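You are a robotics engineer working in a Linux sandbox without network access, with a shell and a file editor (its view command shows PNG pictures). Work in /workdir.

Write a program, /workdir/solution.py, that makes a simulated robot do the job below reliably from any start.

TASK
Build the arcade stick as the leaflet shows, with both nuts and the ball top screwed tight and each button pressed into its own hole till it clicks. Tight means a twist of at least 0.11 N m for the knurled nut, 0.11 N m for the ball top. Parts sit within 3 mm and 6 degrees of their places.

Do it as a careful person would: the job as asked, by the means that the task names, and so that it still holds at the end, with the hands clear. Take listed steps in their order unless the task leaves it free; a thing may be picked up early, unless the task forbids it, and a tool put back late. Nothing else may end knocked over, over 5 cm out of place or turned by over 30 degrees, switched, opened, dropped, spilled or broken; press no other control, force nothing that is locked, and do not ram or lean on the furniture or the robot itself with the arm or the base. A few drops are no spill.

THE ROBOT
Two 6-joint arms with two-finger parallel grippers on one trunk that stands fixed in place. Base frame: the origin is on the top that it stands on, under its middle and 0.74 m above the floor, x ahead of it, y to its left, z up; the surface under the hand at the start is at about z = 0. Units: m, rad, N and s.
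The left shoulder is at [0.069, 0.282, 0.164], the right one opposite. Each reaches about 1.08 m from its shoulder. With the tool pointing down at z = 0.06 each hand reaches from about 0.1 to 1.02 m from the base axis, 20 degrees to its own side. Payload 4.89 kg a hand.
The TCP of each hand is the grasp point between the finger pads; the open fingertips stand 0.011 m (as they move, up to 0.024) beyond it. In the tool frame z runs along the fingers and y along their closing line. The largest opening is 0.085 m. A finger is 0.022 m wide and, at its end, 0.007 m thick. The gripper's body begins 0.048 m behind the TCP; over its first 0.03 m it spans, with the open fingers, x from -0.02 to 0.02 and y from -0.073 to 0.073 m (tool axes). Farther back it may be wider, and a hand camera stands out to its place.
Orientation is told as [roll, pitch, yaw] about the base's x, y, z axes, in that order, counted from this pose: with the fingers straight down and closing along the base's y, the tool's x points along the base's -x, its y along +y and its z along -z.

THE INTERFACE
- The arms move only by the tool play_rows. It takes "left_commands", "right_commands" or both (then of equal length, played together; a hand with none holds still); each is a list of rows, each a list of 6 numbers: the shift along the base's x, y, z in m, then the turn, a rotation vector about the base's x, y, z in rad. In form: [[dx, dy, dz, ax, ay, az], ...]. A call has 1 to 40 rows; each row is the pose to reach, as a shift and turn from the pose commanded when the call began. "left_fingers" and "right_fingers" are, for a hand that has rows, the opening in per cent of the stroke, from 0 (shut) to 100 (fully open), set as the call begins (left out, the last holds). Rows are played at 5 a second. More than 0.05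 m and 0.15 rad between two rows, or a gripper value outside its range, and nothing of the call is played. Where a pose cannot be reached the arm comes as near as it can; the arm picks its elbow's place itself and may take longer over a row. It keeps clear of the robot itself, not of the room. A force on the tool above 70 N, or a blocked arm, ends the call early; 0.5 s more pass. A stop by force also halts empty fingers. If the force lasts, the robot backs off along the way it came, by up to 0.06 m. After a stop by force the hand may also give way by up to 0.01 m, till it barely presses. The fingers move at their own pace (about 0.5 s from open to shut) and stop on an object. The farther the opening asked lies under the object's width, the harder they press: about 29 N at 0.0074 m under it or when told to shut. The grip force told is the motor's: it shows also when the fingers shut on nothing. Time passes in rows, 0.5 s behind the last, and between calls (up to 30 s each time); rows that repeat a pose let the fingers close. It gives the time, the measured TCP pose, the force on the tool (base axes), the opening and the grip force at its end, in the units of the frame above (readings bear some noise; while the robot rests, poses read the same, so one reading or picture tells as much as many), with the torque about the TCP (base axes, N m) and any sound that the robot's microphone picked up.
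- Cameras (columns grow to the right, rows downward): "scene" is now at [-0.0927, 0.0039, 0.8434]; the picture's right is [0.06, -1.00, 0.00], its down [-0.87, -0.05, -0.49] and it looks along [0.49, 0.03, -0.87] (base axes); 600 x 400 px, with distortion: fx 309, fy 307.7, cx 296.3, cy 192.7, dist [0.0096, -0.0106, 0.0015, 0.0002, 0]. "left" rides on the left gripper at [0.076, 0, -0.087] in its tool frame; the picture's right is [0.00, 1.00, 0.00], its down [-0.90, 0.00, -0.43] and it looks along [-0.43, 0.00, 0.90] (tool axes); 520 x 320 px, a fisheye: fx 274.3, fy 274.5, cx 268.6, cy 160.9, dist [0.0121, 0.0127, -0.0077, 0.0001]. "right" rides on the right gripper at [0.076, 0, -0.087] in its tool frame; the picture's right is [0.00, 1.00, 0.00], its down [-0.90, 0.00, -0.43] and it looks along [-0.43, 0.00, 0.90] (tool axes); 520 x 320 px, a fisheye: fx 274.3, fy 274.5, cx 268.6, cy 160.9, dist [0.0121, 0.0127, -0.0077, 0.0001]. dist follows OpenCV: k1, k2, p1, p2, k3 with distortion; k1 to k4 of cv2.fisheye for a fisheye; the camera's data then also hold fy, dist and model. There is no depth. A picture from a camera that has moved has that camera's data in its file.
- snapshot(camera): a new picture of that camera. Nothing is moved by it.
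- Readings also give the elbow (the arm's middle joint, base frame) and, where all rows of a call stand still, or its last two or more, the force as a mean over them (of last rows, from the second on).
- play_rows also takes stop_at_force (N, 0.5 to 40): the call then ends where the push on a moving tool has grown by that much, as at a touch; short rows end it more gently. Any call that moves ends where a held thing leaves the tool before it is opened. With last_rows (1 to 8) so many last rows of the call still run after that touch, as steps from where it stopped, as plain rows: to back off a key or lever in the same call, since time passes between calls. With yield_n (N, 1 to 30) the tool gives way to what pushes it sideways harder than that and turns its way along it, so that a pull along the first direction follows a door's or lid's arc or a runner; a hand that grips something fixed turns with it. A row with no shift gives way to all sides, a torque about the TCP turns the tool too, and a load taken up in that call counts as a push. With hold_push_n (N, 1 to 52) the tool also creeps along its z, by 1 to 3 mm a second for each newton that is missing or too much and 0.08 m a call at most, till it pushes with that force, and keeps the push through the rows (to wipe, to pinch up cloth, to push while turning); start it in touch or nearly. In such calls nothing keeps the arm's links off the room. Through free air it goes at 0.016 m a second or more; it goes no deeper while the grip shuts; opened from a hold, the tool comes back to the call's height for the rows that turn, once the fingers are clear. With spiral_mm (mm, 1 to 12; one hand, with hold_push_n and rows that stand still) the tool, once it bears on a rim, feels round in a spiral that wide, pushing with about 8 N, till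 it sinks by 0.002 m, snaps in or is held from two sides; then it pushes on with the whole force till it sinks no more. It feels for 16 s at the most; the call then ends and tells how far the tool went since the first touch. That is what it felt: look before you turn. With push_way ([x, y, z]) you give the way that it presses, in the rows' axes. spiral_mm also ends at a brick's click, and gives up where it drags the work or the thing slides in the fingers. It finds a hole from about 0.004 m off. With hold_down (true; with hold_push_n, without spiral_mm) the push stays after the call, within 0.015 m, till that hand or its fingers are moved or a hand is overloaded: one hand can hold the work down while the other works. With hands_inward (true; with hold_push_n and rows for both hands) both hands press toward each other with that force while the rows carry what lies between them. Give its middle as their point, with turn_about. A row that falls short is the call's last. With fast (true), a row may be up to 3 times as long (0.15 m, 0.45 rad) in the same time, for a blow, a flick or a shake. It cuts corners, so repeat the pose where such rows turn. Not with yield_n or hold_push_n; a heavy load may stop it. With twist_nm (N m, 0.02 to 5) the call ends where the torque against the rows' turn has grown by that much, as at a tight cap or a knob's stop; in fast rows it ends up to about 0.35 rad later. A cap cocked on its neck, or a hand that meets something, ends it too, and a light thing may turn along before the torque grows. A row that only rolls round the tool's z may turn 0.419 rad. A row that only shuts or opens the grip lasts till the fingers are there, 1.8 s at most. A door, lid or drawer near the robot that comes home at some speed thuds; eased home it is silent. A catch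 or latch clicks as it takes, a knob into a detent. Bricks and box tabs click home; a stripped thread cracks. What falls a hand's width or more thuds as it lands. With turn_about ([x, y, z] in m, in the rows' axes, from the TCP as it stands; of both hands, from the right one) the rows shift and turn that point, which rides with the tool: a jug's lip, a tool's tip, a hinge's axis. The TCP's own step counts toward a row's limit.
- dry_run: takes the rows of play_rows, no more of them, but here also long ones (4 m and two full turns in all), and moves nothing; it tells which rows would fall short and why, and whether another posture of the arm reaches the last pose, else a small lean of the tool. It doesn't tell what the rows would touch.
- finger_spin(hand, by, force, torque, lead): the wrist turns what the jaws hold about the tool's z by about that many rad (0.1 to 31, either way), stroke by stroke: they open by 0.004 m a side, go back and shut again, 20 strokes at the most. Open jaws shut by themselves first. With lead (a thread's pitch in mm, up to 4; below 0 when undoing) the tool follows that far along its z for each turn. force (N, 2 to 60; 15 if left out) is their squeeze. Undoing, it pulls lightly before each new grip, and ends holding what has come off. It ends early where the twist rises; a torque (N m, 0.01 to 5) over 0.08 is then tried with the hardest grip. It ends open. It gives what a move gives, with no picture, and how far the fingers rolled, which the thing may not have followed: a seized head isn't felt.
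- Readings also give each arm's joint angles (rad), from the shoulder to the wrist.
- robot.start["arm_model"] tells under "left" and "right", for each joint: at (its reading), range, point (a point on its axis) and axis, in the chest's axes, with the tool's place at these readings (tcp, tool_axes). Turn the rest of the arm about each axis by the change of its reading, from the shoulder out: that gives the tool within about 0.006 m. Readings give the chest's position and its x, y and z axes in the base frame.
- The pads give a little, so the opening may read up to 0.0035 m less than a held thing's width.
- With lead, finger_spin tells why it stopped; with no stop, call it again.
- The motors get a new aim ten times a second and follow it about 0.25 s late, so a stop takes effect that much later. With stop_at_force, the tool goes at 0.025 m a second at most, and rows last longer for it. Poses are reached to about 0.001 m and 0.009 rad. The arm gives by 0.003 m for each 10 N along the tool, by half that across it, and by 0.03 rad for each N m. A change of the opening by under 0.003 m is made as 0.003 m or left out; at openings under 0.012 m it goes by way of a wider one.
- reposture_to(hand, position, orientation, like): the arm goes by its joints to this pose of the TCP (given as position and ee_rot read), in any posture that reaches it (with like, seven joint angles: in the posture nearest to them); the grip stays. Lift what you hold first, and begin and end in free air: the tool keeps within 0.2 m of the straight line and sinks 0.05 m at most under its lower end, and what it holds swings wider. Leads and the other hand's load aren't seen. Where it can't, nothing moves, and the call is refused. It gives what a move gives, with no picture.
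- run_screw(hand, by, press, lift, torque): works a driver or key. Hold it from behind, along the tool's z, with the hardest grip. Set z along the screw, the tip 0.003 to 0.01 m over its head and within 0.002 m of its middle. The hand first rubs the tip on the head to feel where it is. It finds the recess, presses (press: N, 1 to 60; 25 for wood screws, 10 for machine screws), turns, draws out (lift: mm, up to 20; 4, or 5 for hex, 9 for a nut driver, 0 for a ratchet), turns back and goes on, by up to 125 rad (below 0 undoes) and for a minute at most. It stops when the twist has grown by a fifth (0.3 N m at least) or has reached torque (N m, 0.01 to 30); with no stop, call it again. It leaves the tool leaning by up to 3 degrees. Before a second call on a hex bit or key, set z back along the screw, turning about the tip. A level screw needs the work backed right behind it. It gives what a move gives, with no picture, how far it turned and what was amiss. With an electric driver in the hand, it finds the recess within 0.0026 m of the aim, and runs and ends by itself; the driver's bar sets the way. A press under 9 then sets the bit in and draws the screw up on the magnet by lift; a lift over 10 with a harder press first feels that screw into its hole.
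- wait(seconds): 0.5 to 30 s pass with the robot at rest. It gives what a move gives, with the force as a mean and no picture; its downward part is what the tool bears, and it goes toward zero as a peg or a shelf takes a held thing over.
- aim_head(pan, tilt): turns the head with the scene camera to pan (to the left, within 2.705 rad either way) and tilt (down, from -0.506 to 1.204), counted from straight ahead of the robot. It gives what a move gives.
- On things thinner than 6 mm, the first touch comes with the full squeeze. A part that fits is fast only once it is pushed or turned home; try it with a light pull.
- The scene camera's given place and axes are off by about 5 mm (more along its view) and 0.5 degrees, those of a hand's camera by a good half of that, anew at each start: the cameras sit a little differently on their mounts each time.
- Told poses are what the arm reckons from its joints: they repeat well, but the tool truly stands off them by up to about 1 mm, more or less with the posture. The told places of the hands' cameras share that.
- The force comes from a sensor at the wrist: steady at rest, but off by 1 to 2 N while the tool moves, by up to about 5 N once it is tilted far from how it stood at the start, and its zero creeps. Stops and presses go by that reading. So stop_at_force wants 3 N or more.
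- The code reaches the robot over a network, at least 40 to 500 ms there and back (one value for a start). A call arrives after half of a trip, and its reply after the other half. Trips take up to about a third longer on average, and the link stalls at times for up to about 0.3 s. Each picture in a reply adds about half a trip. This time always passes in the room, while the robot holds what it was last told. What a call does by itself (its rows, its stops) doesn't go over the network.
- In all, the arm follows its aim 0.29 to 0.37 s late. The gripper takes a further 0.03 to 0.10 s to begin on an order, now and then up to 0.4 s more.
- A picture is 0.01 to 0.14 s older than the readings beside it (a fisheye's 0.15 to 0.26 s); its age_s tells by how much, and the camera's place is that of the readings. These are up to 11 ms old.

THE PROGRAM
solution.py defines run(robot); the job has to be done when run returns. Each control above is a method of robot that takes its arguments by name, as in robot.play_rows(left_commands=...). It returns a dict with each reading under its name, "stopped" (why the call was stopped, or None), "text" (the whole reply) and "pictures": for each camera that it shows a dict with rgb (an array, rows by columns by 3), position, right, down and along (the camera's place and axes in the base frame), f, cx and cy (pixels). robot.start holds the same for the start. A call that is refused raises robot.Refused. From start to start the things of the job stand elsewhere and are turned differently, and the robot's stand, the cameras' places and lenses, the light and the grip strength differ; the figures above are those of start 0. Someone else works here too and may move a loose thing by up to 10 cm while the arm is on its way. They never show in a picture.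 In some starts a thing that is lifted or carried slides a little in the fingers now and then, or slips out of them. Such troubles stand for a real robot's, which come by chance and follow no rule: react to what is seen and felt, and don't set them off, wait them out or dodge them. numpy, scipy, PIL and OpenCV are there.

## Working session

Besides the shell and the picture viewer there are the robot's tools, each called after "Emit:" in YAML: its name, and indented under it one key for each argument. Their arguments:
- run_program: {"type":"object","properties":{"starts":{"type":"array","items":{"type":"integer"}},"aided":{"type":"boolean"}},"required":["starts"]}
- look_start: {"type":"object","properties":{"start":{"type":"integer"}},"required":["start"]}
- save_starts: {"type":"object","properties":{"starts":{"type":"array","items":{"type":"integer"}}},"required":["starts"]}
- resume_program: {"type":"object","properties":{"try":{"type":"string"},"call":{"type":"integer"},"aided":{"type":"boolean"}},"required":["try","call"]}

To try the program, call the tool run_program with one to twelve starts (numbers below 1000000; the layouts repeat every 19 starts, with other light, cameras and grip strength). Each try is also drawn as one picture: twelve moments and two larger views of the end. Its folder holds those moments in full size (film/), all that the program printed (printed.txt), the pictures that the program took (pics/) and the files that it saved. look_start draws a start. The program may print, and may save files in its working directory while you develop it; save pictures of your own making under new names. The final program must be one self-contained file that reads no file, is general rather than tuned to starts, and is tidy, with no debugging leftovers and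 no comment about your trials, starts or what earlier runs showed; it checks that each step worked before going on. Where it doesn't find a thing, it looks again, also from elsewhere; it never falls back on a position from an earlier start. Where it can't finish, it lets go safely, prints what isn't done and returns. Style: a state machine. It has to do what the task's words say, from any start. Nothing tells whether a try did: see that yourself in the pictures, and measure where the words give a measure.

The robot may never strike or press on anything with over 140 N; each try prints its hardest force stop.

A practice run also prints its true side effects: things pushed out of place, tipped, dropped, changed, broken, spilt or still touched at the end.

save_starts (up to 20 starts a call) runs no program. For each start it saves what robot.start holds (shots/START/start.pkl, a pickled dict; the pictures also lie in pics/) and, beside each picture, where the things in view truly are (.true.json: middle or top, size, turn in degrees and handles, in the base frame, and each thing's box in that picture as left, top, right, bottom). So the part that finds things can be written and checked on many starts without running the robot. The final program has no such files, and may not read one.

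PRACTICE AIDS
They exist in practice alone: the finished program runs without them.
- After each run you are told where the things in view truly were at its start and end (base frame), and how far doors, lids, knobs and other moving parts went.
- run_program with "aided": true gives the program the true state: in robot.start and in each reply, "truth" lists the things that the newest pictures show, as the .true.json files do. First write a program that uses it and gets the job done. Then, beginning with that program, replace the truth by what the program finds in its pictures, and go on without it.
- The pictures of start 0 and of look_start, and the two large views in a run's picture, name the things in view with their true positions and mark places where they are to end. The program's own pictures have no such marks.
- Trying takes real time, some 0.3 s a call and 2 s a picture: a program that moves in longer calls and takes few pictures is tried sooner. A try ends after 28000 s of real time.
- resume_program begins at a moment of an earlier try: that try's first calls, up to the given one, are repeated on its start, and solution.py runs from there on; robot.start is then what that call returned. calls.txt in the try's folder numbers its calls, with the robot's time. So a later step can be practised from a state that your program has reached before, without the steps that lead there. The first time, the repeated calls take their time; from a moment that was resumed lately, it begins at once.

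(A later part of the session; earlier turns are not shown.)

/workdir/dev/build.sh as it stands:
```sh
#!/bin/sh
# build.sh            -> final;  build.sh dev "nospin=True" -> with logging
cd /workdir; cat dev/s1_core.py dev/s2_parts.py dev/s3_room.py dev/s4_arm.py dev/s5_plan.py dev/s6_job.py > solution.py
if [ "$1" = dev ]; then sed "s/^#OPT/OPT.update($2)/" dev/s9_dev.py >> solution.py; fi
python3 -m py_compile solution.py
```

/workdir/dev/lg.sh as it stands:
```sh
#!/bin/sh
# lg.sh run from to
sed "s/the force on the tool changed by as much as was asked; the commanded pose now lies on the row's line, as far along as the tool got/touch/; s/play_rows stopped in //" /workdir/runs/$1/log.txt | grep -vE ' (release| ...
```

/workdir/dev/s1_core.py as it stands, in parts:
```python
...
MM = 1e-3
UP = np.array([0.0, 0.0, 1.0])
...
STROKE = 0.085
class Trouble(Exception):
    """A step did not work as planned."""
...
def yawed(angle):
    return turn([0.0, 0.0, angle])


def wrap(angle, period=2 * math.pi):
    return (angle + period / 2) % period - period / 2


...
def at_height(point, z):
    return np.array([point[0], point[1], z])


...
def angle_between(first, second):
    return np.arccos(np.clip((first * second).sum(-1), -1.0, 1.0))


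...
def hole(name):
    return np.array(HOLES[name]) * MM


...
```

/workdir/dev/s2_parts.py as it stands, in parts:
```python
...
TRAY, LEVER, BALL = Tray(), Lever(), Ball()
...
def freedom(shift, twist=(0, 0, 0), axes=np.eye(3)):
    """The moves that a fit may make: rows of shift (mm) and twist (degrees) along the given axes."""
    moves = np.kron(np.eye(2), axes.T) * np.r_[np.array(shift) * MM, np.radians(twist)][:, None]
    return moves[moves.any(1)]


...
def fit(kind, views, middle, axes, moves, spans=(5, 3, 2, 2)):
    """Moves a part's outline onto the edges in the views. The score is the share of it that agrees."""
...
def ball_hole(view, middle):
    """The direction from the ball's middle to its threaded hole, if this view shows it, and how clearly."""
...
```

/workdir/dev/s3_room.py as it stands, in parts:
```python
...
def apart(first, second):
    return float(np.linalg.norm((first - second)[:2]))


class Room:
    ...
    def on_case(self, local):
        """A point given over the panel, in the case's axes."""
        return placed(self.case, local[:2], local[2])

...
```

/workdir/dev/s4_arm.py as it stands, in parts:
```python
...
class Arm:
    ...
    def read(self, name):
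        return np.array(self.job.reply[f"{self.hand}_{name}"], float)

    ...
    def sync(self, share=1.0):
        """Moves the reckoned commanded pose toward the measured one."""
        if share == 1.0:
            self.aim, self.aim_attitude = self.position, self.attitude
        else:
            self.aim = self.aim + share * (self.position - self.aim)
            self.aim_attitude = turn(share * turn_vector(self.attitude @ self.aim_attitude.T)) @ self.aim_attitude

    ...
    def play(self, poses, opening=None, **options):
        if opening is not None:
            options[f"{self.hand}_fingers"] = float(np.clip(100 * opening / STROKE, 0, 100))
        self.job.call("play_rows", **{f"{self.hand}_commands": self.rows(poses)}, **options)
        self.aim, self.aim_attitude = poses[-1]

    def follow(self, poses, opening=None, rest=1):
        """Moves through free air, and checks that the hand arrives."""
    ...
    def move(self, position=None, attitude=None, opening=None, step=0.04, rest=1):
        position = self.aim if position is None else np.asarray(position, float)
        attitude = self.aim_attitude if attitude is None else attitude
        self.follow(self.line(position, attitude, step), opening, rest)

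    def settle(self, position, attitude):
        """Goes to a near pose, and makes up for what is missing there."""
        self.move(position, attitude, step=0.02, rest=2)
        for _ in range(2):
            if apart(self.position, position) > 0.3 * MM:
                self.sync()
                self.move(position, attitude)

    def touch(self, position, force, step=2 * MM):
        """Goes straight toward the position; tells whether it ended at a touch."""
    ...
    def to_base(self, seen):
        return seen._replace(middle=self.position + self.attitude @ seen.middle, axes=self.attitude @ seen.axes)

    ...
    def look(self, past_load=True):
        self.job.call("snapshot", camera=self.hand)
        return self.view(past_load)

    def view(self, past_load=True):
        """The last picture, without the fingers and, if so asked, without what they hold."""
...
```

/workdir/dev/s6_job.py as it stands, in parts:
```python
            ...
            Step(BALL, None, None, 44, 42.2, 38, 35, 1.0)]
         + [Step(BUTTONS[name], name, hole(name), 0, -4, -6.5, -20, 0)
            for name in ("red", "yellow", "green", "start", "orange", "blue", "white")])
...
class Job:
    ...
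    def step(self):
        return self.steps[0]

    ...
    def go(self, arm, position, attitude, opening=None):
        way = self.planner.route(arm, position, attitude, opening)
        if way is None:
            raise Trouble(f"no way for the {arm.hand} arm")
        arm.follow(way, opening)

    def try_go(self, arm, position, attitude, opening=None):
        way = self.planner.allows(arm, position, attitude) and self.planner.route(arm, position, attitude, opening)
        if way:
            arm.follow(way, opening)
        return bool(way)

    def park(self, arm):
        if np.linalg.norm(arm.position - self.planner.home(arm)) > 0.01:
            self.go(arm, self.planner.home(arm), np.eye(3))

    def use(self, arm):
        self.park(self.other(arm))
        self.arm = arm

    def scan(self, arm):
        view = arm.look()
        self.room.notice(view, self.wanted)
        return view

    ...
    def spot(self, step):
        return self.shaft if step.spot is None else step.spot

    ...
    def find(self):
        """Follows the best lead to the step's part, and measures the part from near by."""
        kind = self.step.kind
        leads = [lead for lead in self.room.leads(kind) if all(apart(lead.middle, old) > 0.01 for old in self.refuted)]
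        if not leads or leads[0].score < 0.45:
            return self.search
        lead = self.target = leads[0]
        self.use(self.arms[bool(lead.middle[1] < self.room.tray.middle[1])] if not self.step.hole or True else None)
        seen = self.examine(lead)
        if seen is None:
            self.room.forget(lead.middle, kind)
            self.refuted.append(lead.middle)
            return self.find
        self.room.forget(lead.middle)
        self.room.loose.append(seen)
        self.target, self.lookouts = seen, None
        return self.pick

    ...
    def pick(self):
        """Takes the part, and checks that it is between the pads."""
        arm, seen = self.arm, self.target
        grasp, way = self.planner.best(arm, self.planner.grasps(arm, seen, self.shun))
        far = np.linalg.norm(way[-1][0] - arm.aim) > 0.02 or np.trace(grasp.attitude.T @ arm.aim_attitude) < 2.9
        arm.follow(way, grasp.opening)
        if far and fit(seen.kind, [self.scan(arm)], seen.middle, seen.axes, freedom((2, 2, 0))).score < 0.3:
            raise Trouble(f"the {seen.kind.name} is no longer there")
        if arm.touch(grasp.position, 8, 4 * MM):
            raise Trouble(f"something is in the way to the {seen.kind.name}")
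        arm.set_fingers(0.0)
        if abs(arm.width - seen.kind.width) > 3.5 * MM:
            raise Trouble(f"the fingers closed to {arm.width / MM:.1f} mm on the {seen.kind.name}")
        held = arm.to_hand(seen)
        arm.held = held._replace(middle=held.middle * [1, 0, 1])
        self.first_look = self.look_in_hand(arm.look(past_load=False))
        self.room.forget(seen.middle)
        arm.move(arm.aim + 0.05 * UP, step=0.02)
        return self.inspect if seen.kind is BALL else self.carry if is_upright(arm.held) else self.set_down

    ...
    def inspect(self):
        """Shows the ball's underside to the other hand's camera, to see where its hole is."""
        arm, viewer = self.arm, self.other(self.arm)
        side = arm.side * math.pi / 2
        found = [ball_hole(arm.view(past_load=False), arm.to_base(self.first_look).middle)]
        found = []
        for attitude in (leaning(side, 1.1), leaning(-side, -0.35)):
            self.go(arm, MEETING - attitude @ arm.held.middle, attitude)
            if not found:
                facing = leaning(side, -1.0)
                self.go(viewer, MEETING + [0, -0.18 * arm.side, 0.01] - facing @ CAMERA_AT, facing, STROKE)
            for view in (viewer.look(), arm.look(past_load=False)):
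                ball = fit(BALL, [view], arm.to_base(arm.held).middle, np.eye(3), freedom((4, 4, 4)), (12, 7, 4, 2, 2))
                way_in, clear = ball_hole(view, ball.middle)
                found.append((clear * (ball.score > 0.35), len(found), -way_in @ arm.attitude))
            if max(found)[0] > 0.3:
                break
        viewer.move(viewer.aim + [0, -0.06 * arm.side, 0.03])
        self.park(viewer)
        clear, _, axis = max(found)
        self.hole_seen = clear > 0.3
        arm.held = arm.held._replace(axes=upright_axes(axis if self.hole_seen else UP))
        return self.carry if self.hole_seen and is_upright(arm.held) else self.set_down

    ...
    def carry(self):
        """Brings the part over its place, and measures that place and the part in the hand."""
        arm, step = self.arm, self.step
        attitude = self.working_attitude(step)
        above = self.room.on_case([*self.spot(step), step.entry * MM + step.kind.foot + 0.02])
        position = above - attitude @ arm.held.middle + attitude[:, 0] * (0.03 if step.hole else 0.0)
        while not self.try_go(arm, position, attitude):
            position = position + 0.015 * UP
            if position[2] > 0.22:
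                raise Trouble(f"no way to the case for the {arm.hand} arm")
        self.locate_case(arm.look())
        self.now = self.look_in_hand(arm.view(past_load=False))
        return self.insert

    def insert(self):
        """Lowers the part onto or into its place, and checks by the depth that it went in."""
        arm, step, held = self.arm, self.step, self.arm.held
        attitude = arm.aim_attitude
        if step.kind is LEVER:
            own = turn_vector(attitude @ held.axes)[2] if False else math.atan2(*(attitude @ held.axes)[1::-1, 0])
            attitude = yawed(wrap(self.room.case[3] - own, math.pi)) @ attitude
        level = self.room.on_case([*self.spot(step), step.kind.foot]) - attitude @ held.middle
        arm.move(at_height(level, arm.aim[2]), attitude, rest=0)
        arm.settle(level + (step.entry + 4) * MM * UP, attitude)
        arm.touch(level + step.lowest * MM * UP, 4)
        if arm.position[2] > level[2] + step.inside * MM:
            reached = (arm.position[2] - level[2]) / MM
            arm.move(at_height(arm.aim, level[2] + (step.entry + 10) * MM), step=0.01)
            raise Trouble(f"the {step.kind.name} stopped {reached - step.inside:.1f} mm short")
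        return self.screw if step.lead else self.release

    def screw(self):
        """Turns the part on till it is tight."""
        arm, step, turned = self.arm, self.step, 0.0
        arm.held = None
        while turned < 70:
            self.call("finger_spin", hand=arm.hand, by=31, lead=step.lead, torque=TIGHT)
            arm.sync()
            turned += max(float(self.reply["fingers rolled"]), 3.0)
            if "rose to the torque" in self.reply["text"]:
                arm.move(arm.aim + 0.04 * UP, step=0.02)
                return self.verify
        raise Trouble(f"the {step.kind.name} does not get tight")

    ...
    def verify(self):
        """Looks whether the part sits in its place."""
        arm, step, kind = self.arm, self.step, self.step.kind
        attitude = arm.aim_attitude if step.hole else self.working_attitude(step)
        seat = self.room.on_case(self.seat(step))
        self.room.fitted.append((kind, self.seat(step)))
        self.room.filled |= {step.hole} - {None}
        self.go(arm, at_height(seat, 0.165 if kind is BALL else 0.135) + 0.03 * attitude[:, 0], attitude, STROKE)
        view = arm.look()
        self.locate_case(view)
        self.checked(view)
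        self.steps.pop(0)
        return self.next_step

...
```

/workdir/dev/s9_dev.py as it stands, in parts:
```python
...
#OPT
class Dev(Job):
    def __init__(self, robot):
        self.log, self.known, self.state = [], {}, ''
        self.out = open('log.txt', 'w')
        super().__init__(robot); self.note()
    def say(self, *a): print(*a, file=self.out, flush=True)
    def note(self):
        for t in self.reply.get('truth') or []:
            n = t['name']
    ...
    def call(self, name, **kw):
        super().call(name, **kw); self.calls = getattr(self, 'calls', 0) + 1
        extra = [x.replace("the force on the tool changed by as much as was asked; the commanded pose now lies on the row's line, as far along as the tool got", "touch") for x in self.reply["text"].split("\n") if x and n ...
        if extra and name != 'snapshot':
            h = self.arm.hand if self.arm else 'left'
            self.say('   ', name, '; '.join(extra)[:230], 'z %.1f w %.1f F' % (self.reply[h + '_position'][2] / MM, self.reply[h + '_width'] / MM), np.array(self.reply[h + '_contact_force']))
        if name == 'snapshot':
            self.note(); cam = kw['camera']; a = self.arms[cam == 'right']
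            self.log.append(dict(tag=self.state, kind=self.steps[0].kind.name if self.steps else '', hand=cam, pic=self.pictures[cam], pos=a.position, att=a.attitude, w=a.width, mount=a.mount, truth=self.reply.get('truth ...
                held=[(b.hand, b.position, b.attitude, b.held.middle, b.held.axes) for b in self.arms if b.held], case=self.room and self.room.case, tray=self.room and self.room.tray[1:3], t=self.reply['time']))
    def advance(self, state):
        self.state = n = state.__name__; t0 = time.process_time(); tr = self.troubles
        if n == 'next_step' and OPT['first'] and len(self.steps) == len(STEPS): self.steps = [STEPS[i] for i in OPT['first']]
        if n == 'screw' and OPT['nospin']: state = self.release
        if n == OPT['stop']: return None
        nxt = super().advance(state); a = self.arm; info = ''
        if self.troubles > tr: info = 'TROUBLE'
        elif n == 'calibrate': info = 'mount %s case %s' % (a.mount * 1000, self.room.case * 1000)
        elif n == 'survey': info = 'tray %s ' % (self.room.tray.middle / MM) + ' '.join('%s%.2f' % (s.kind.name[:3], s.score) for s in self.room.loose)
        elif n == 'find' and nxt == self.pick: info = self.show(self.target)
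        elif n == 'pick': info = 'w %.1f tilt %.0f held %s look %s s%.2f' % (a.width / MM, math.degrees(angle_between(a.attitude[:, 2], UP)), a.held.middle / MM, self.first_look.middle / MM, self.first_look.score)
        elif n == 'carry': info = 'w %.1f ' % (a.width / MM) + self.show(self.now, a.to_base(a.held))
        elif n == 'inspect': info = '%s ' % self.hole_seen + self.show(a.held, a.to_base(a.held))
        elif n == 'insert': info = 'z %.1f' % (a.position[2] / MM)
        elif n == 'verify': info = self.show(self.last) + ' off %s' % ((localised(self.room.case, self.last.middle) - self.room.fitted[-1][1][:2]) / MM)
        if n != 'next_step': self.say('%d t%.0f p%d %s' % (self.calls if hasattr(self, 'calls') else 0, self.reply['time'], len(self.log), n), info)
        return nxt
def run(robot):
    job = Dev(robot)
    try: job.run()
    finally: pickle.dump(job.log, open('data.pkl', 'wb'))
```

```bash
cd /workdir; python3 - <<'E'
import re
p='dev/s6_job.py'; s=open(p).read()
s=s.replace("""self.use(self.arms[bool(lead.middle[1] < self.room.tray.middle[1])] if not self.step.hole or True else None)""","""self.use(self.arms[bool(lead.middle[1] < self.room.tray.middle[1])])""")
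s=s.replace("""        found = [ball_hole(arm.view(past_load=False), arm.to_base(self.first_look).middle)]
""","")
s=s.replace("""        far = np.linalg.norm(way[-1][0] - arm.aim) > 0.02 or np.trace(grasp.attitude.T @ arm.aim_attitude) < 2.9
        arm.follow(way, grasp.opening)
        if far and fit(seen.kind, [self.scan(arm)], seen.middle, seen.axes, freedom((2, 2, 0))).score < 0.3:
            raise Trouble(f"the {seen.kind.name} is no longer there")
        if arm.touch(grasp.position, 8, 4 * MM):
            raise Trouble(f"something is in the way to the {seen.kind.name}")
""","""        arm.follow(way, grasp.opening)
        if arm.touch(grasp.position, 8, 4 * MM):
            raise Trouble(f"something is in the way to the {seen.kind.name}")
        near = self.near = fit(seen.kind, [arm.look()], seen.middle, seen.axes, freedom((2, 2, 0)), (10, 6, 3, 2))
        if near.score < 0.25 or apart(near.middle, seen.middle) > 3 * MM:
            raise Trouble(f"the {seen.kind.name} is no longer there")
""")
old=s[s.index("        if step.kind is LEVER:\n            own ="):s.index("    def screw(self)")]
s=s.replace(old,'''        if step.kind is LEVER:
            own = math.atan2(*(attitude @ held.axes)[1::-1, 0])
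            attitude = yawed(wrap(self.room.case[3] - own, math.pi)) @ attitude
        level = self.room.on_case([*self.spot(step), step.kind.foot]) - attitude @ held.middle
        arm.move(at_height(level, arm.aim[2]), attitude, rest=0)
        arm.settle(level + (step.entry + 4) * MM * UP, attitude)
        touched = arm.touch(level + step.lowest * MM * UP, 8 if step.hole else 4)
        if arm.position[2] > level[2] + step.inside * MM:
            arm.play([(arm.aim, arm.aim_attitude)] * 5, hold_push_n=5, spiral_mm=2)
            arm.sync()
        if arm.position[2] > level[2] + step.inside * MM or not (touched or step.hole):
            reached = (arm.position[2] - level[2]) / MM
            arm.move(at_height(arm.aim, level[2] + (step.entry + 10) * MM), step=0.01)
            raise Trouble(f"the {step.kind.name} stopped {reached - step.inside:.1f} mm short")
        return self.screw if step.lead else self.release

''')
s=s.replace("""        self.go(arm, at_height(seat, 0.165 if kind is BALL else 0.135) + 0.03 * attitude[:, 0], attitude, STROKE)
""","""        self.hover(arm, at_height(seat, 0.135) + 0.03 * attitude[:, 0], attitude, STROKE)
""")
s=s.replace("""        while not self.try_go(arm, position, attitude):
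            position = position + 0.015 * UP
            if position[2] > 0.22:
                raise Trouble(f"no way to the case for the {arm.hand} arm")
""","""        self.hover(arm, position, attitude)
""")
s=s.replace("""    def park(self, arm):""","""    def hover(self, arm, position, attitude, opening=None):
        \"\"\"Goes to the pose, or as little over it as is clear.\"\"\"
        if not any(self.try_go(arm, position + rise * UP, attitude, opening) for rise in np.arange(7) * 0.015):
            raise Trouble(f"no way to the case for the {arm.hand} arm")

    def park(self, arm):""")
s=s.replace("hole(name), 0, -4, -6.5","hole(name), 0, -3, -6.5")
open(p,'w').write(s)
p='dev/s9_dev.py'; s=open(p).read()
s=s.replace("""info = 'w %.1f tilt %.0f held %s look %s s%.2f' % (a.width / MM, math.degrees(angle_between(a.attitude[:, 2], UP)), a.held.middle / MM, self.first_look.middle / MM, self.first_look.score)""","""info = 'w %.1f tilt %.0f held %s look %s s%.2f near %s s%.2f' % (a.width / MM, math.degrees(angle_between(a.attitude[:, 2], UP)), a.held.middle / MM, self.first_look.middle / MM, self.first_look.score, (self.near.middle - self.target.middle)[:2] / MM, self.near.score)""")
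s=s.replace("""        if self.troubles > tr: info = 'TROUBLE'""","""        if self.troubles > tr: info = 'TROUBLE ' + LAST[0][:110]""")
s=s.replace("class Dev(Job):","""LAST = ['']
_print = print
def print(*a, **k):
    if 'file' in k: return _print(*a, **k)
    LAST[0] = ' '.join(map(str, a)); LAST.append(1)
    if len(LAST) < 8 or not ':' in LAST[0] or LAST[0].startswith('Not'): _print(LAST[0][:100])
class Dev(Job):""")
s=s.replace("""        if extra and name != 'snapshot':""","""        if name == 'finger_spin': extra = ['%s rolled %s T %s' % ([e for e in extra if 'stopped' in e or 'heard' in e], self.reply['fingers rolled'], np.array(self.reply[kw['hand'] + '_ft_torque']) * 100)]
        if extra and name != 'snapshot':""")
s=s.replace("self.say('%d t%.0f p%d %s' % (self.calls if hasattr(self, 'calls') else 0,","self.say('%d t%.0f p%d %s' % (N[0],")
s=s.replace("""def run(robot):
    job = Dev(robot)""","""N = [0]
class Counted:
    def __init__(self, robot): self._r = robot
    def __getattr__(self, k):
        v = getattr(self._r, k)
        if k in ('start', 'Refused'): return v
        def f(**kw):
            N[0] += 1; return v(**kw)
        return f
def run(robot):
    job = Dev(Counted(robot))""")
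open(p,'w').write(s)
E
dev/build.sh dev "nospin=False"
```

```text
(no output)
```

Emit:
run_program:
  starts: [4,6,11,12,13,14,18,1]
  aided: true

```text
start 4: the program ran to its end; ended at 1673 s after 713 calls; force stops 0; side effects: none; picture: runs/012_start4/film.png
truly, at the start (base frame, m): arcade stick case middle [0.362, -0.098, 0.034], turned -177.0 degrees; lever unit middle [0.42, 0.1, 0.041], turned -90.0 degrees; shaft cover middle [0.255, 0.194, 0.02], turned 167.0 degrees; dust washer middle [0.38, 0.2, 0.018], turned -90.0 degrees; knurled nut middle [0.279, 0.086, 0.012], turned -55.0 degrees; knurled nut middle [0.233, 0.126, 0.012], turned 57.0 degrees; ball top middle [0.367, 0.337, 0.017], turned 5.0 degrees; small start button middle [0.473, -0.271, 0.019], turned 141.0 degrees; green arcade button middle [0.474, -0.333, 0.019], turned -16.0 degrees; yellow arcade button middle [0.419, -0.269, 0.019], turned 9.0 degrees; red arcade button middle [0.253, -0.347, 0.019], turned 24.0 degrees; white arcade button middle [0.315, -0.531, 0.014], turned -54.0 degrees; blue arcade button middle [0.269, -0.287, 0.019], turned 23.0 degrees; orange arcade button middle [0.473, -0.401, 0.019], turned -154.0 degrees; arcade stick leaflet middle [0.625, -0.1, 0.133], turned -90.0 degrees; microfibre cloth middle [0.453, 0.372, 0.019], its own corners [[0.443, 0.439, 0.001], [0.343, 0.375, 0.011], [0.379, 0.353, 0.048], [0.596, 0.372, 0.001]], 28% lying open
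truly, at the end (base frame, m): arcade stick case middle [0.361, -0.096, 0.034], turned -176.0 degrees; lever unit middle [0.422, -0.084, 0.059], turned -175.0 degrees; shaft cover middle [0.422, -0.084, 0.071], turned 95.0 degrees; dust washer middle [0.422, -0.084, 0.057], turned -155.0 degrees; knurled nut middle [0.419, -0.044, 0.062], turned -95.0 degrees; knurled nut middle [0.425, -0.124, 0.062], turned 124.0 degrees; ball top middle [0.422, -0.084, 0.104], turned 174.0 degrees; small start button middle [0.37, -0.154, 0.047], turned 162.0 degrees; green arcade button middle [0.34, -0.106, 0.047], turned 19.0 degrees; yellow arcade button middle [0.304, -0.121, 0.047], turned 43.0 degrees; red arcade button middle [0.267, -0.12, 0.047], turned 73.0 degrees; white arcade button middle [0.337, -0.067, 0.047], turned 25.0 degrees; blue arcade button middle [0.301, -0.082, 0.047], turned 58.0 degrees; orange arcade button middle [0.264, -0.081, 0.047], turned -99.0 degrees; microfibre cloth middle [0.453, 0.372, 0.018], its own corners [[0.443, 0.439, 0.001], [0.342, 0.378, 0.014], [0.377, 0.358, 0.037], [0.596, 0.372, 0.001]], 29% lying open; grey job tray middle [0.37, -0.1, 0.011], turned -90.0 degrees
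set_down: the left arm stopped short (stopped in row 7 (left hand): the held thing left the tool; th
pick: the fingers closed to 0.0 mm on the knurled nut
insert: the shaft cover stopped 18.2 mm short
insert: the shaft cover stopped 10.3 mm short
The arcade stick is built.

start 6: the program ran to its end; ended at 1352 s after 597 calls; force stops 1, the hardest at 105 N; side effects: none; picture: runs/012_start6/film.png
truly, at the start (base frame, m): arcade stick case middle [0.37, -0.05, 0.034], turned -90.0 degrees; lever unit middle [0.46, 0.147, 0.041], turned 3.0 degrees; shaft cover middle [0.317, 0.345, 0.015], turned -160.0 degrees; dust washer middle [0.38, 0.25, 0.018], turned -90.0 degrees; knurled nut middle [0.322, 0.172, 0.012], turned 37.0 degrees; knurled nut middle [0.16, 0.176, 0.007], turned 132.0 degrees; ball top middle [0.43, 0.242, 0.022], turned 87.0 degrees; small start button middle [0.419, -0.25, 0.019], turned -54.0 degrees; green arcade button middle [0.455, -0.327, 0.019], turned 3.0 degrees; yellow arcade button middle [0.492, -0.096, 0.019], turned 100.0 degrees; red arcade button middle [0.295, -0.299, 0.019], turned -90.0 degrees; white arcade button middle [0.312, -0.379, 0.019], turned 89.0 degrees; blue arcade button middle [0.295, -0.235, 0.019], turned -90.0 degrees; orange arcade button middle [0.345, -0.321, 0.019], turned -2.0 degrees; arcade stick leaflet middle [0.625, -0.05, 0.133], turned -90.0 degrees; grey job tray middle [0.37, -0.05, 0.011], turned -90.0 degrees
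truly, at the end (base frame, m): arcade stick case middle [0.368, -0.049, 0.034], turned -89.0 degrees; lever unit middle [0.36, 0.013, 0.059], turned 91.0 degrees; shaft cover middle [0.36, 0.012, 0.071], turned -179.0 degrees; dust washer middle [0.36, 0.013, 0.057], turned -89.0 degrees; knurled nut middle [0.319, 0.013, 0.062], turned 51.0 degrees; knurled nut middle [0.399, 0.014, 0.062], turned 153.0 degrees; ball top middle [0.36, 0.013, 0.104], turned 103.0 degrees; small start button middle [0.426, -0.044, 0.047], turned -36.0 degrees; green arcade button middle [0.376, -0.07, 0.047], turned 44.0 degrees; yellow arcade button middle [0.389, -0.107, 0.047], turned 111.0 degrees; red arcade button middle [0.385, -0.144, 0.047], turned -74.0 degrees; white arcade button middle [0.312, -0.379, 0.019], turned 89.0 degrees; blue arcade button middle [0.295, -0.235, 0.019], turned -90.0 degrees; orange arcade button middle [0.345, -0.321, 0.019], turned -2.0 degrees; arcade stick leaflet middle [0.625, -0.05, 0.133], turned -90.0 degrees; grey job tray middle [0.37, -0.05, 0.011], turned -90.0 degrees
verify: the case is not in sight
search: the start button is nowhere to be seen
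search: the left arm stopped short (stopped in row 15 (left hand): the force on the tool passed its 
search: the right arm stopped short (None)
search: the right arm stopped short (None)
search: the left arm stopped short (None)
Not done: start button, orange button, blue button, white button

start 11: the program ran to its end; ended at 711 s after 379 calls; force stops 1, the hardest at 77 N; side effects: none; picture: runs/012_start11/film.png
truly, at the start (base frame, m): arcade stick case middle [0.37, 0.0, 0.034], turned -90.0 degrees; lever unit middle [0.42, 0.2, 0.041], turned -90.0 degrees; shaft cover middle [0.306, 0.249, 0.02], turned -24.0 degrees; dust washer middle [0.38, 0.3, 0.018], turned -90.0 degrees; knurled nut middle [0.345, 0.226, 0.012], turned -64.0 degrees; knurled nut middle [0.195, 0.314, 0.008], turned -104.0 degrees; ball top middle [0.477, 0.342, 0.022], turned 150.0 degrees; small start button middle [0.494, -0.051, 0.019], turned -24.0 degrees; green arcade button middle [0.459, -0.294, 0.019], turned -25.0 degrees; yellow arcade button middle [0.382, -0.169, 0.019], turned 163.0 degrees; red arcade button middle [0.149, -0.232, 0.014], turned -120.0 degrees; white arcade button middle [0.336, -0.33, 0.019], turned 115.0 degrees; blue arcade button middle [0.295, -0.185, 0.019], turned -90.0 degrees; orange arcade button middle [0.37, -0.249, 0.019], turned -90.0 degrees; arcade stick leaflet middle [0.625, 0.0, 0.133], turned -90.0 degrees; microfibre cloth middle [0.453, 0.472, 0.019], its own corners [[0.443, 0.539, 0.001], [0.343, 0.473, 0.01], [0.379, 0.451, 0.049], [0.596, 0.472, 0.001]], 28% lying open
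truly, at the end (base frame, m): arcade stick case middle [0.368, 0.001, 0.034], turned -90.0 degrees; lever unit middle [0.36, 0.064, 0.059], turned -90.0 degrees; shaft cover middle [0.306, 0.249, 0.02], turned -24.0 degrees; dust washer middle [0.38, 0.3, 0.018], turned -90.0 degrees; knurled nut middle [0.32, 0.063, 0.062], turned -53.0 degrees; knurled nut middle [0.397, 0.115, 0.061], turned 0.0 degrees; ball top middle [0.477, 0.342, 0.022], turned 150.0 degrees; small start button middle [0.494, -0.051, 0.019], turned -24.0 degrees; green arcade button middle [0.459, -0.294, 0.019], turned -25.0 degrees; yellow arcade button middle [0.382, -0.169, 0.019], turned 163.0 degrees; red arcade button middle [0.149, -0.232, 0.014], turned -120.0 degrees; white arcade button middle [0.336, -0.33, 0.019], turned 115.0 degrees; blue arcade button middle [0.295, -0.185, 0.019], turned -90.0 degrees; orange arcade button middle [0.37, -0.249, 0.019], turned -90.0 degrees; grey job tray middle [0.37, 0.0, 0.011], turned -90.0 degrees; arcade stick leaflet middle [0.625, 0.0, 0.133], turned -90.0 degrees
screw: the knurled nut does not get tight
search: the knurled nut is nowhere to be seen
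search: the knurled nut is nowhere to be seen
search: the left arm stopped short (stopped in row 19 (right hand): the force on the tool passed its
Not done: knurled nut, shaft cover, dust washer, ball top, red button, yellow button, green button,

start 12: the program ran to its end; ended at 655 s after 378 calls; force stops 0; side effects: none; picture: runs/012_start12/film.png
truly, at the start (base frame, m): arcade stick case middle [0.37, 0.0, 0.034], turned -90.0 degrees; lever unit middle [0.427, 0.174, 0.041], turned 93.0 degrees; shaft cover middle [0.274, 0.332, 0.02], turned -56.0 degrees; dust washer middle [0.38, 0.3, 0.018], turned -90.0 degrees; knurled nut middle [0.3, 0.185, 0.012], turned -90.0 degrees; knurled nut middle [0.211, 0.271, 0.007], turned -34.0 degrees; ball top middle [0.57, 0.319, 0.017], turned -135.0 degrees; small start button middle [0.448, -0.215, 0.019], turned -90.0 degrees; green arcade button middle [0.486, -0.317, 0.019], turned -179.0 degrees; yellow arcade button middle [0.396, -0.19, 0.019], turned -109.0 degrees; red arcade button middle [0.248, -0.278, 0.019], turned 21.0 degrees; white arcade button middle [0.216, -0.401, 0.014], turned 93.0 degrees; blue arcade button middle [0.241, -0.186, 0.019], turned 61.0 degrees; orange arcade button middle [0.426, -0.307, 0.019], turned 127.0 degrees; arcade stick leaflet middle [0.625, 0.0, 0.133], turned -90.0 degrees; microfibre cloth middle [0.453, 0.472, 0.019], its own corners [[0.443, 0.539, 0.001], [0.343, 0.473, 0.01], [0.379, 0.451, 0.049], [0.596, 0.472, 0.001]], 28% lying open
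truly, at the end (base frame, m): arcade stick case middle [0.369, 0.0, 0.034], turned -90.0 degrees; lever unit middle [0.361, 0.062, 0.059], turned 90.0 degrees; shaft cover middle [0.274, 0.332, 0.02], turned -56.0 degrees; dust washer middle [0.38, 0.3, 0.018], turned -90.0 degrees; knurled nut middle [0.321, 0.062, 0.062], turned -95.0 degrees; knurled nut middle [0.211, 0.271, 0.007], turned -34.0 degrees; ball top middle [0.57, 0.319, 0.017], turned -135.0 degrees; small start button middle [0.448, -0.215, 0.019], turned -90.0 degrees; green arcade button middle [0.486, -0.317, 0.019], turned -179.0 degrees; yellow arcade button middle [0.396, -0.19, 0.019], turned -109.0 degrees; red arcade button middle [0.248, -0.278, 0.019], turned 21.0 degrees; white arcade button middle [0.216, -0.401, 0.014], turned 93.0 degrees; blue arcade button middle [0.241, -0.186, 0.019], turned 61.0 degrees; orange arcade button middle [0.426, -0.307, 0.019], turned 127.0 degrees; microfibre cloth middle [0.453, 0.472, 0.019], its own corners [[0.443, 0.539, 0.001], [0.343, 0.473, 0.01], [0.379, 0.451, 0.049], [0.596, 0.472, 0.001]], 28% lying open; grey job tray middle [0.37, 0.0, 0.011], turned -90.0 degrees
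pick: the knurled nut is no longer there
pick: something is in the way to the knurled nut
pick: something is in the way to the knurled nut
pick: something is in the way to the knurled nut
search: the knurled nut is nowhere to be seen
pick: something is in the way to the knurled nut
Not done: knurled nut, shaft cover, dust washer, ball top, red button, yellow button, green button,

start 13: the program ran to its end; ended at 846 s after 338 calls; force stops 0; side effects: st ball is still touched; st leaflet is still touched; picture: runs/012_start13/film.png
truly, at the start (base frame, m): arcade stick case middle [0.375, -0.022, 0.034], turned 8.0 degrees; lever unit middle [0.42, 0.15, 0.041], turned -90.0 degrees; shaft cover middle [0.208, 0.318, 0.015], turned 50.0 degrees; dust washer middle [0.38, 0.25, 0.018], turned -90.0 degrees; knurled nut middle [0.144, 0.155, 0.007], turned -52.0 degrees; knurled nut middle [0.311, 0.248, 0.012], turned 76.0 degrees; ball top middle [0.487, 0.336, 0.017], turned -3.0 degrees; small start button middle [0.448, -0.265, 0.019], turned -90.0 degrees; green arcade button middle [0.348, -0.331, 0.019], turned -143.0 degrees; yellow arcade button middle [0.348, -0.235, 0.019], turned -120.0 degrees; red arcade button middle [0.251, -0.298, 0.019], turned -136.0 degrees; white arcade button middle [0.188, -0.374, 0.014], turned 98.0 degrees; blue arcade button middle [0.24, -0.237, 0.019], turned 89.0 degrees; orange arcade button middle [0.422, -0.362, 0.019], turned -65.0 degrees; arcade stick leaflet middle [0.625, -0.05, 0.133], turned -90.0 degrees; microfibre cloth middle [0.453, 0.422, 0.019], its own corners [[0.443, 0.489, 0.001], [0.343, 0.423, 0.01], [0.379, 0.402, 0.049], [0.596, 0.422, 0.001]], 28% lying open
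truly, at the end (base frame, m): arcade stick case middle [0.374, -0.021, 0.034], turned 8.0 degrees; lever unit middle [0.314, -0.038, 0.059], turned -172.0 degrees; shaft cover middle [0.314, -0.037, 0.071], turned -18.0 degrees; dust washer middle [0.313, -0.038, 0.057], turned -163.0 degrees; knurled nut middle [0.319, -0.077, 0.062], turned -93.0 degrees; knurled nut middle [0.308, 0.002, 0.062], turned 0.0 degrees; ball top middle [0.426, 0.15, 0.107], turned -21.0 degrees; small start button middle [0.448, -0.265, 0.019], turned -90.0 degrees; green arcade button middle [0.348, -0.331, 0.019], turned -143.0 degrees; yellow arcade button middle [0.348, -0.235, 0.019], turned -120.0 degrees; red arcade button middle [0.251, -0.298, 0.019], turned -136.0 degrees; white arcade button middle [0.188, -0.374, 0.014], turned 98.0 degrees; blue arcade button middle [0.24, -0.237, 0.019], turned 89.0 degrees; orange arcade button middle [0.422, -0.362, 0.019], turned -65.0 degrees; grey job tray middle [0.37, -0.05, 0.011], turned -90.0 degrees; microfibre cloth middle [0.453, 0.422, 0.019], its own corners [[0.443, 0.489, 0.001], [0.343, 0.423, 0.01], [0.379, 0.402, 0.049], [0.596, 0.422, 0.001]], 28% lying open
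pick: the ball top is no longer there
set_down: the left arm stopped short (stopped in row 20 (left hand): the arm was blocked; the comman
recover: the left arm stopped short (stopped in row 3 (left hand): the arm was blocked; the commande
recover: the left arm stopped short (stopped in row 3 (left hand): the arm was blocked (hand on some
recover: the left arm stopped short (stopped in row 3 (left hand): the arm was blocked; the commande
recover: the left arm stopped short (stopped in row 3 (left hand): the arm was blocked; the commande
Not done: ball top, red button, yellow button, green button, start button, orange button, blue butto

start 14: the program ran to its end; ended at 1615 s after 886 calls; force stops 0; side effects: none; picture: runs/012_start14/film.png
truly, at the start (base frame, m): arcade stick case middle [0.37, 0.0, 0.034], turned -90.0 degrees; lever unit middle [0.42, 0.2, 0.041], turned -90.0 degrees; shaft cover middle [0.237, 0.284, 0.02], turned 130.0 degrees; dust washer middle [0.38, 0.3, 0.018], turned -90.0 degrees; knurled nut middle [0.3, 0.185, 0.012], turned -90.0 degrees; knurled nut middle [0.226, 0.418, 0.007], turned -10.0 degrees; ball top middle [0.483, 0.359, 0.027], turned 127.0 degrees; small start button middle [0.482, -0.161, 0.019], turned 21.0 degrees; green arcade button middle [0.406, -0.305, 0.019], turned -153.0 degrees; yellow arcade button middle [0.375, -0.202, 0.019], turned -104.0 degrees; red arcade button middle [0.241, -0.245, 0.019], turned -69.0 degrees; white arcade button middle [0.244, -0.426, 0.014], turned 32.0 degrees; blue arcade button middle [0.268, -0.189, 0.019], turned 19.0 degrees; orange arcade button middle [0.494, -0.292, 0.019], turned -171.0 degrees; arcade stick leaflet middle [0.625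, 0.0, 0.133], turned -90.0 degrees; microfibre cloth middle [0.453, 0.472, 0.019], its own corners [[0.443, 0.539, 0.001], [0.343, 0.473, 0.01], [0.379, 0.451, 0.049], [0.596, 0.472, 0.001]], 28% lying open
truly, at the end (base frame, m): arcade stick case middle [0.368, 0.002, 0.034], turned -89.0 degrees; lever unit middle [0.359, 0.064, 0.059], turned -89.0 degrees; shaft cover middle [0.36, 0.064, 0.071], turned 128.0 degrees; dust washer middle [0.361, 0.064, 0.057], turned -100.0 degrees; knurled nut middle [0.32, 0.064, 0.062], turned -53.0 degrees; knurled nut middle [0.4, 0.064, 0.062], turned -21.0 degrees; ball top middle [0.359, 0.064, 0.104], turned 120.0 degrees; small start button middle [0.426, 0.007, 0.047], turned 41.0 degrees; green arcade button middle [0.377, -0.02, 0.047], turned -122.0 degrees; yellow arcade button middle [0.389, -0.057, 0.047], turned -93.0 degrees; red arcade button middle [0.385, -0.094, 0.047], turned -51.0 degrees; white arcade button middle [0.244, -0.426, 0.014], turned 32.0 degrees; blue arcade button middle [0.268, -0.189, 0.019], turned 19.0 degrees; orange arcade button middle [0.494, -0.292, 0.019], turned -171.0 degrees; microfibre cloth middle [0.453, 0.472, 0.019], its own corners [[0.443, 0.539, 0.001], [0.343, 0.473, 0.01], [0.379, 0.451, 0.049], [0.596, 0.472, 0.001]], 28% lying open; grey job tray middle [0.37, 0.0, 0.011], turned -90.0 degrees
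search: the shaft cover is nowhere to be seen
verify: the case is not in sight
search: the start button is nowhere to be seen
search: the start button is nowhere to be seen
search: the start button is nowhere to be seen
Not done: start button, orange button, blue button, white button

start 18: the program ran to its end; ended at 628 s after 321 calls; force stops 1, the hardest at 103 N; side effects: none; picture: runs/012_start18/film.png
truly, at the start (base frame, m): arcade stick case middle [0.32, -0.1, 0.034], turned -90.0 degrees; lever unit middle [0.335, 0.101, 0.041], turned -31.0 degrees; shaft cover middle [0.206, 0.249, 0.02], turned -90.0 degrees; dust washer middle [0.33, 0.2, 0.018], turned -90.0 degrees; knurled nut middle [0.201, 0.101, 0.012], turned 69.0 degrees; knurled nut middle [0.191, 0.162, 0.012], turned -20.0 degrees; ball top middle [0.43, 0.226, 0.021], turned 8.0 degrees; small start button middle [0.436, -0.227, 0.019], turned -151.0 degrees; green arcade button middle [0.397, -0.429, 0.019], turned 143.0 degrees; yellow arcade button middle [0.32, -0.285, 0.019], turned -90.0 degrees; red arcade button middle [0.202, -0.338, 0.019], turned -46.0 degrees; white arcade button middle [0.15, -0.51, 0.014], turned 150.0 degrees; blue arcade button middle [0.245, -0.285, 0.019], turned -90.0 degrees; orange arcade button middle [0.343, -0.43, 0.019], turned 85.0 degrees; arcade stick leaflet middle [0.575, -0.1, 0.133], turned -90.0 degrees; microfibre cloth middle [0.403, 0.372, 0.019], its own corners [[0.393, 0.439, 0.001], [0.293, 0.373, 0.01], [0.329, 0.351, 0.049], [0.546, 0.372, 0.001]], 28% lying open
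truly, at the end (base frame, m): arcade stick case middle [0.319, -0.099, 0.034], turned -90.0 degrees; lever unit middle [0.312, -0.038, 0.059], turned -90.0 degrees; shaft cover middle [0.206, 0.249, 0.02], turned -90.0 degrees; dust washer middle [0.33, 0.2, 0.018], turned -90.0 degrees; knurled nut middle [0.351, -0.037, 0.067], turned 89.0 degrees; knurled nut middle [0.271, -0.037, 0.062], turned -120.0 degrees; ball top middle [0.43, 0.226, 0.021], turned 8.0 degrees; small start button middle [0.436, -0.227, 0.019], turned -151.0 degrees; green arcade button middle [0.397, -0.429, 0.019], turned 143.0 degrees; yellow arcade button middle [0.32, -0.285, 0.019], turned -90.0 degrees; red arcade button middle [0.202, -0.338, 0.019], turned -46.0 degrees; white arcade button middle [0.15, -0.51, 0.014], turned 150.0 degrees; blue arcade button middle [0.245, -0.285, 0.019], turned -90.0 degrees; orange arcade button middle [0.343, -0.43, 0.019], turned 85.0 degrees; grey job tray middle [0.32, -0.1, 0.011], turned -90.0 degrees; arcade stick leaflet middle [0.575, -0.1, 0.133], turned -90.0 degrees
carry: the left arm stopped short (stopped in row 14 (left hand): the held thing left the tool; the 
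search: the knurled nut is nowhere to be seen
search: the knurled nut is nowhere to be seen
search: the left arm stopped short (stopped in row 18 (right hand): the force on the tool passed its
Not done: knurled nut, shaft cover, dust washer, ball top, red button, yellow button, green button,

start 1: the program ran to its end; ended at 1302 s after 682 calls; force stops 0; side effects: none; picture: runs/012_start1/film.png
truly, at the start (base frame, m): arcade stick case middle [0.37, 0.05, 0.034], turned -90.0 degrees; lever unit middle [0.42, 0.25, 0.041], turned -90.0 degrees; dust washer middle [0.38, 0.35, 0.018], turned -90.0 degrees; knurled nut middle [0.271, 0.26, 0.012], turned 93.0 degrees; knurled nut middle [0.244, 0.353, 0.012], turned -91.0 degrees; ball top middle [0.487, 0.369, 0.021], turned -14.0 degrees; small start button middle [0.493, -0.05, 0.019], turned 59.0 degrees; green arcade button middle [0.42, -0.291, 0.019], turned -146.0 degrees; yellow arcade button middle [0.37, -0.135, 0.019], turned -90.0 degrees; red arcade button middle [0.295, -0.199, 0.019], turned -90.0 degrees; white arcade button middle [0.122, -0.255, 0.014], turned -104.0 degrees; blue arcade button middle [0.26, -0.134, 0.019], turned 89.0 degrees; orange arcade button middle [0.48, -0.254, 0.019], turned -170.0 degrees; arcade stick leaflet middle [0.625, 0.05, 0.133], turned -90.0 degrees; microfibre cloth middle [0.453, 0.522, 0.019], its own corners [[0.443, 0.589, 0.001], [0.343, 0.523, 0.01], [0.379, 0.501, 0.049], [0.596, 0.522, 0.001]], 28% lying open; grey job tray middle [0.37, 0.05, 0.011], turned -90.0 degrees
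truly, at the end (base frame, m): arcade stick case middle [0.368, 0.052, 0.034], turned -89.0 degrees; lever unit middle [0.359, 0.115, 0.059], turned -89.0 degrees; shaft cover middle [0.359, 0.115, 0.071], turned 95.0 degrees; dust washer middle [0.359, 0.115, 0.057], turned -99.0 degrees; knurled nut middle [0.319, 0.113, 0.062], turned 83.0 degrees; knurled nut middle [0.399, 0.115, 0.062], turned -24.0 degrees; ball top middle [0.359, 0.115, 0.104], turned -19.0 degrees; small start button middle [0.426, 0.057, 0.047], turned 69.0 degrees; green arcade button middle [0.376, 0.03, 0.047], turned -98.0 degrees; yellow arcade button middle [0.389, -0.006, 0.047], turned -79.0 degrees; red arcade button middle [0.385, -0.044, 0.047], turned -79.0 degrees; white arcade button middle [0.337, 0.03, 0.047], turned -114.0 degrees; blue arcade button middle [0.35, -0.007, 0.047], turned 97.0 degrees; orange arcade button middle [0.346, -0.044, 0.047], turned -135.0 degrees; microfibre cloth middle [0.453, 0.522, 0.019], its own corners [[0.443, 0.589, 0.001], [0.343, 0.523, 0.01], [0.379, 0.501, 0.049], [0.596, 0.522, 0.001]], 28% lying open; grey job tray middle [0.37, 0.05, 0.011], turned -90.0 degrees
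pick: the white button is no longer there
pick: the white button is no longer there
pick: the white button is no longer there
pick: the white button is no longer there
pick: the white button is no longer there
pick: the white button is no longer there
The arcade stick is built.
```

```bash
cd /workdir
for r in 4 6 11 12 13 14 18 1; do echo "== $r"; dev/lg.sh 012_start$r | grep -E "TROUBLE|spiral|left the tool|passed|blocked" | cut -c1-210 | head -8; done
```

```text
== 4
    row 7 (left hand): the held thing left the tool; the commanded pose is now the measured one z 85.1 w 0.0 F [ 0.3  2.1 -2. ]
131 t379 p34 set_down TROUBLE set_down: the left arm stopped short (stopped in row 7 (left hand): the held thing left the tool; the commande
148 t410 p38 pick TROUBLE pick: the fingers closed to 0.0 mm on the knurled nut
242 t724 p57 insert TROUBLE insert: the shaft cover stopped 18.2 mm short
271 t776 p62 insert TROUBLE insert: the shaft cover stopped 10.3 mm short
== 6
443 t1130 p93 verify TROUBLE verify: the case is not in sight
533 t1255 p122 search TROUBLE search: the start button is nowhere to be seen
    row 15 (left hand): the force on the tool passed its limit at 105 N (the readings are from after the stop) (hand on the other arm); the commanded pose is now the measured one z 202.4 w 85.1 F [-0.
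550 t1284 p125 search TROUBLE search: the left arm stopped short (stopped in row 15 (left hand): the force on the tool passed its limit at 1
553 t1287 p125 search TROUBLE search: the right arm stopped short (None)
556 t1290 p125 search TROUBLE search: the right arm stopped short (None)
559 t1296 p125 search TROUBLE search: the left arm stopped short (None)
597 t1352 p136 search TROUBLE search: the right arm stopped short (None)
== 11
184 t447 p39 screw TROUBLE screw: the knurled nut does not get tight
286 t585 p70 search TROUBLE search: the knurled nut is nowhere to be seen
376 t705 p99 search TROUBLE search: the knurled nut is nowhere to be seen
    row 19 (right hand): the force on the tool passed its limit at 77 N (the readings are from after the stop) (hand on the other arm); the commanded pose is now the measured one z 193.5 w 84.8 F [0.7
379 t711 p99 search TROUBLE search: the left arm stopped short (stopped in row 19 (right hand): the force on the tool passed its limit at 
== 12
94 t137 p27 pick TROUBLE pick: the knurled nut is no longer there
113 t162 p31 pick TROUBLE pick: something is in the way to the knurled nut
165 t375 p42 pick TROUBLE pick: something is in the way to the knurled nut
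177 t391 p44 pick TROUBLE pick: something is in the way to the knurled nut
275 t522 p75 search TROUBLE search: the knurled nut is nowhere to be seen
342 t607 p93 pick TROUBLE pick: something is in the way to the knurled nut
354 t623 p95 pick TROUBLE pick: something is in the way to the knurled nut
366 t639 p97 pick TROUBLE pick: something is in the way to the knurled nut
== 13
263 t720 p63 pick TROUBLE pick: the ball top is no longer there
    play_rows the left wrist leant on something, up to 19 N; stopped in row 20 (left hand): the arm was blocked; the commanded pose is now the measured one z 56.0 w 34.4 F [ 1.4 -2.1 -2.9]
330 t837 p79 set_down TROUBLE set_down: the left arm stopped short (stopped in row 20 (left hand): the arm was blocked; the commanded pose i
    play_rows the left wrist leant on something, up to 48 N; stopped in row 3 (left hand): the arm was blocked; the commanded pose is now the measured one z 79.2 w 34.4 F [ 1.2 -1.5 -3.5]
331 t838 p79 recover TROUBLE recover: the left arm stopped short (stopped in row 3 (left hand): the arm was blocked; the commanded pose is 
    play_rows the left wrist leant on something, up to 31 N; stopped in row 3 (left hand): the arm was blocked (hand on something outside); the commanded pose is now the measured one z 98.1 w 34.4 F [
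332 t840 p79 recover TROUBLE recover: the left arm stopped short (stopped in row 3 (left hand): the arm was blocked (hand on something outs
    play_rows the left wrist leant on something, up to 53 N; hardest press of base, trunk or arm so far: 43 N; stopped in row 3 (left hand): the arm was blocked; the commanded pose is now the measured
== 14
312 t716 p85 search TROUBLE search: the shaft cover is nowhere to be seen
570 t1203 p133 verify TROUBLE verify: the case is not in sight
667 t1327 p164 search TROUBLE search: the start button is nowhere to be seen
756 t1444 p192 search TROUBLE search: the start button is nowhere to be seen
886 t1615 p231 search TROUBLE search: the start button is nowhere to be seen
== 18
    row 14 (left hand): the held thing left the tool; the commanded pose is now the measured one z 109.3 w 0.0 F [ 0.3 -0.2  0.2]
130 t351 p34 carry TROUBLE carry: the left arm stopped short (stopped in row 14 (left hand): the held thing left the tool; the commanded 
228 t492 p65 search TROUBLE search: the knurled nut is nowhere to be seen
318 t621 p94 search TROUBLE search: the knurled nut is nowhere to be seen
    row 18 (right hand): the force on the tool passed its limit at 103 N (the readings are from after the stop) (hand on the other arm); the commanded pose is now the measured one z 198.4 w 85.1 F [-0
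321 t628 p94 search TROUBLE search: the left arm stopped short (stopped in row 18 (right hand): the force on the tool passed its limit at 
== 1
516 t1129 p108 pick TROUBLE pick: the white button is no longer there
533 t1145 p111 pick TROUBLE pick: the white button is no longer there
550 t1161 p114 pick TROUBLE pick: the white button is no longer there
567 t1177 p117 pick TROUBLE pick: the white button is no longer there
584 t1193 p120 pick TROUBLE pick: the white button is no longer there
601 t1209 p123 pick TROUBLE pick: the white button is no longer there
618 t1225 p126 pick TROUBLE pick: the white button is no longer there
```

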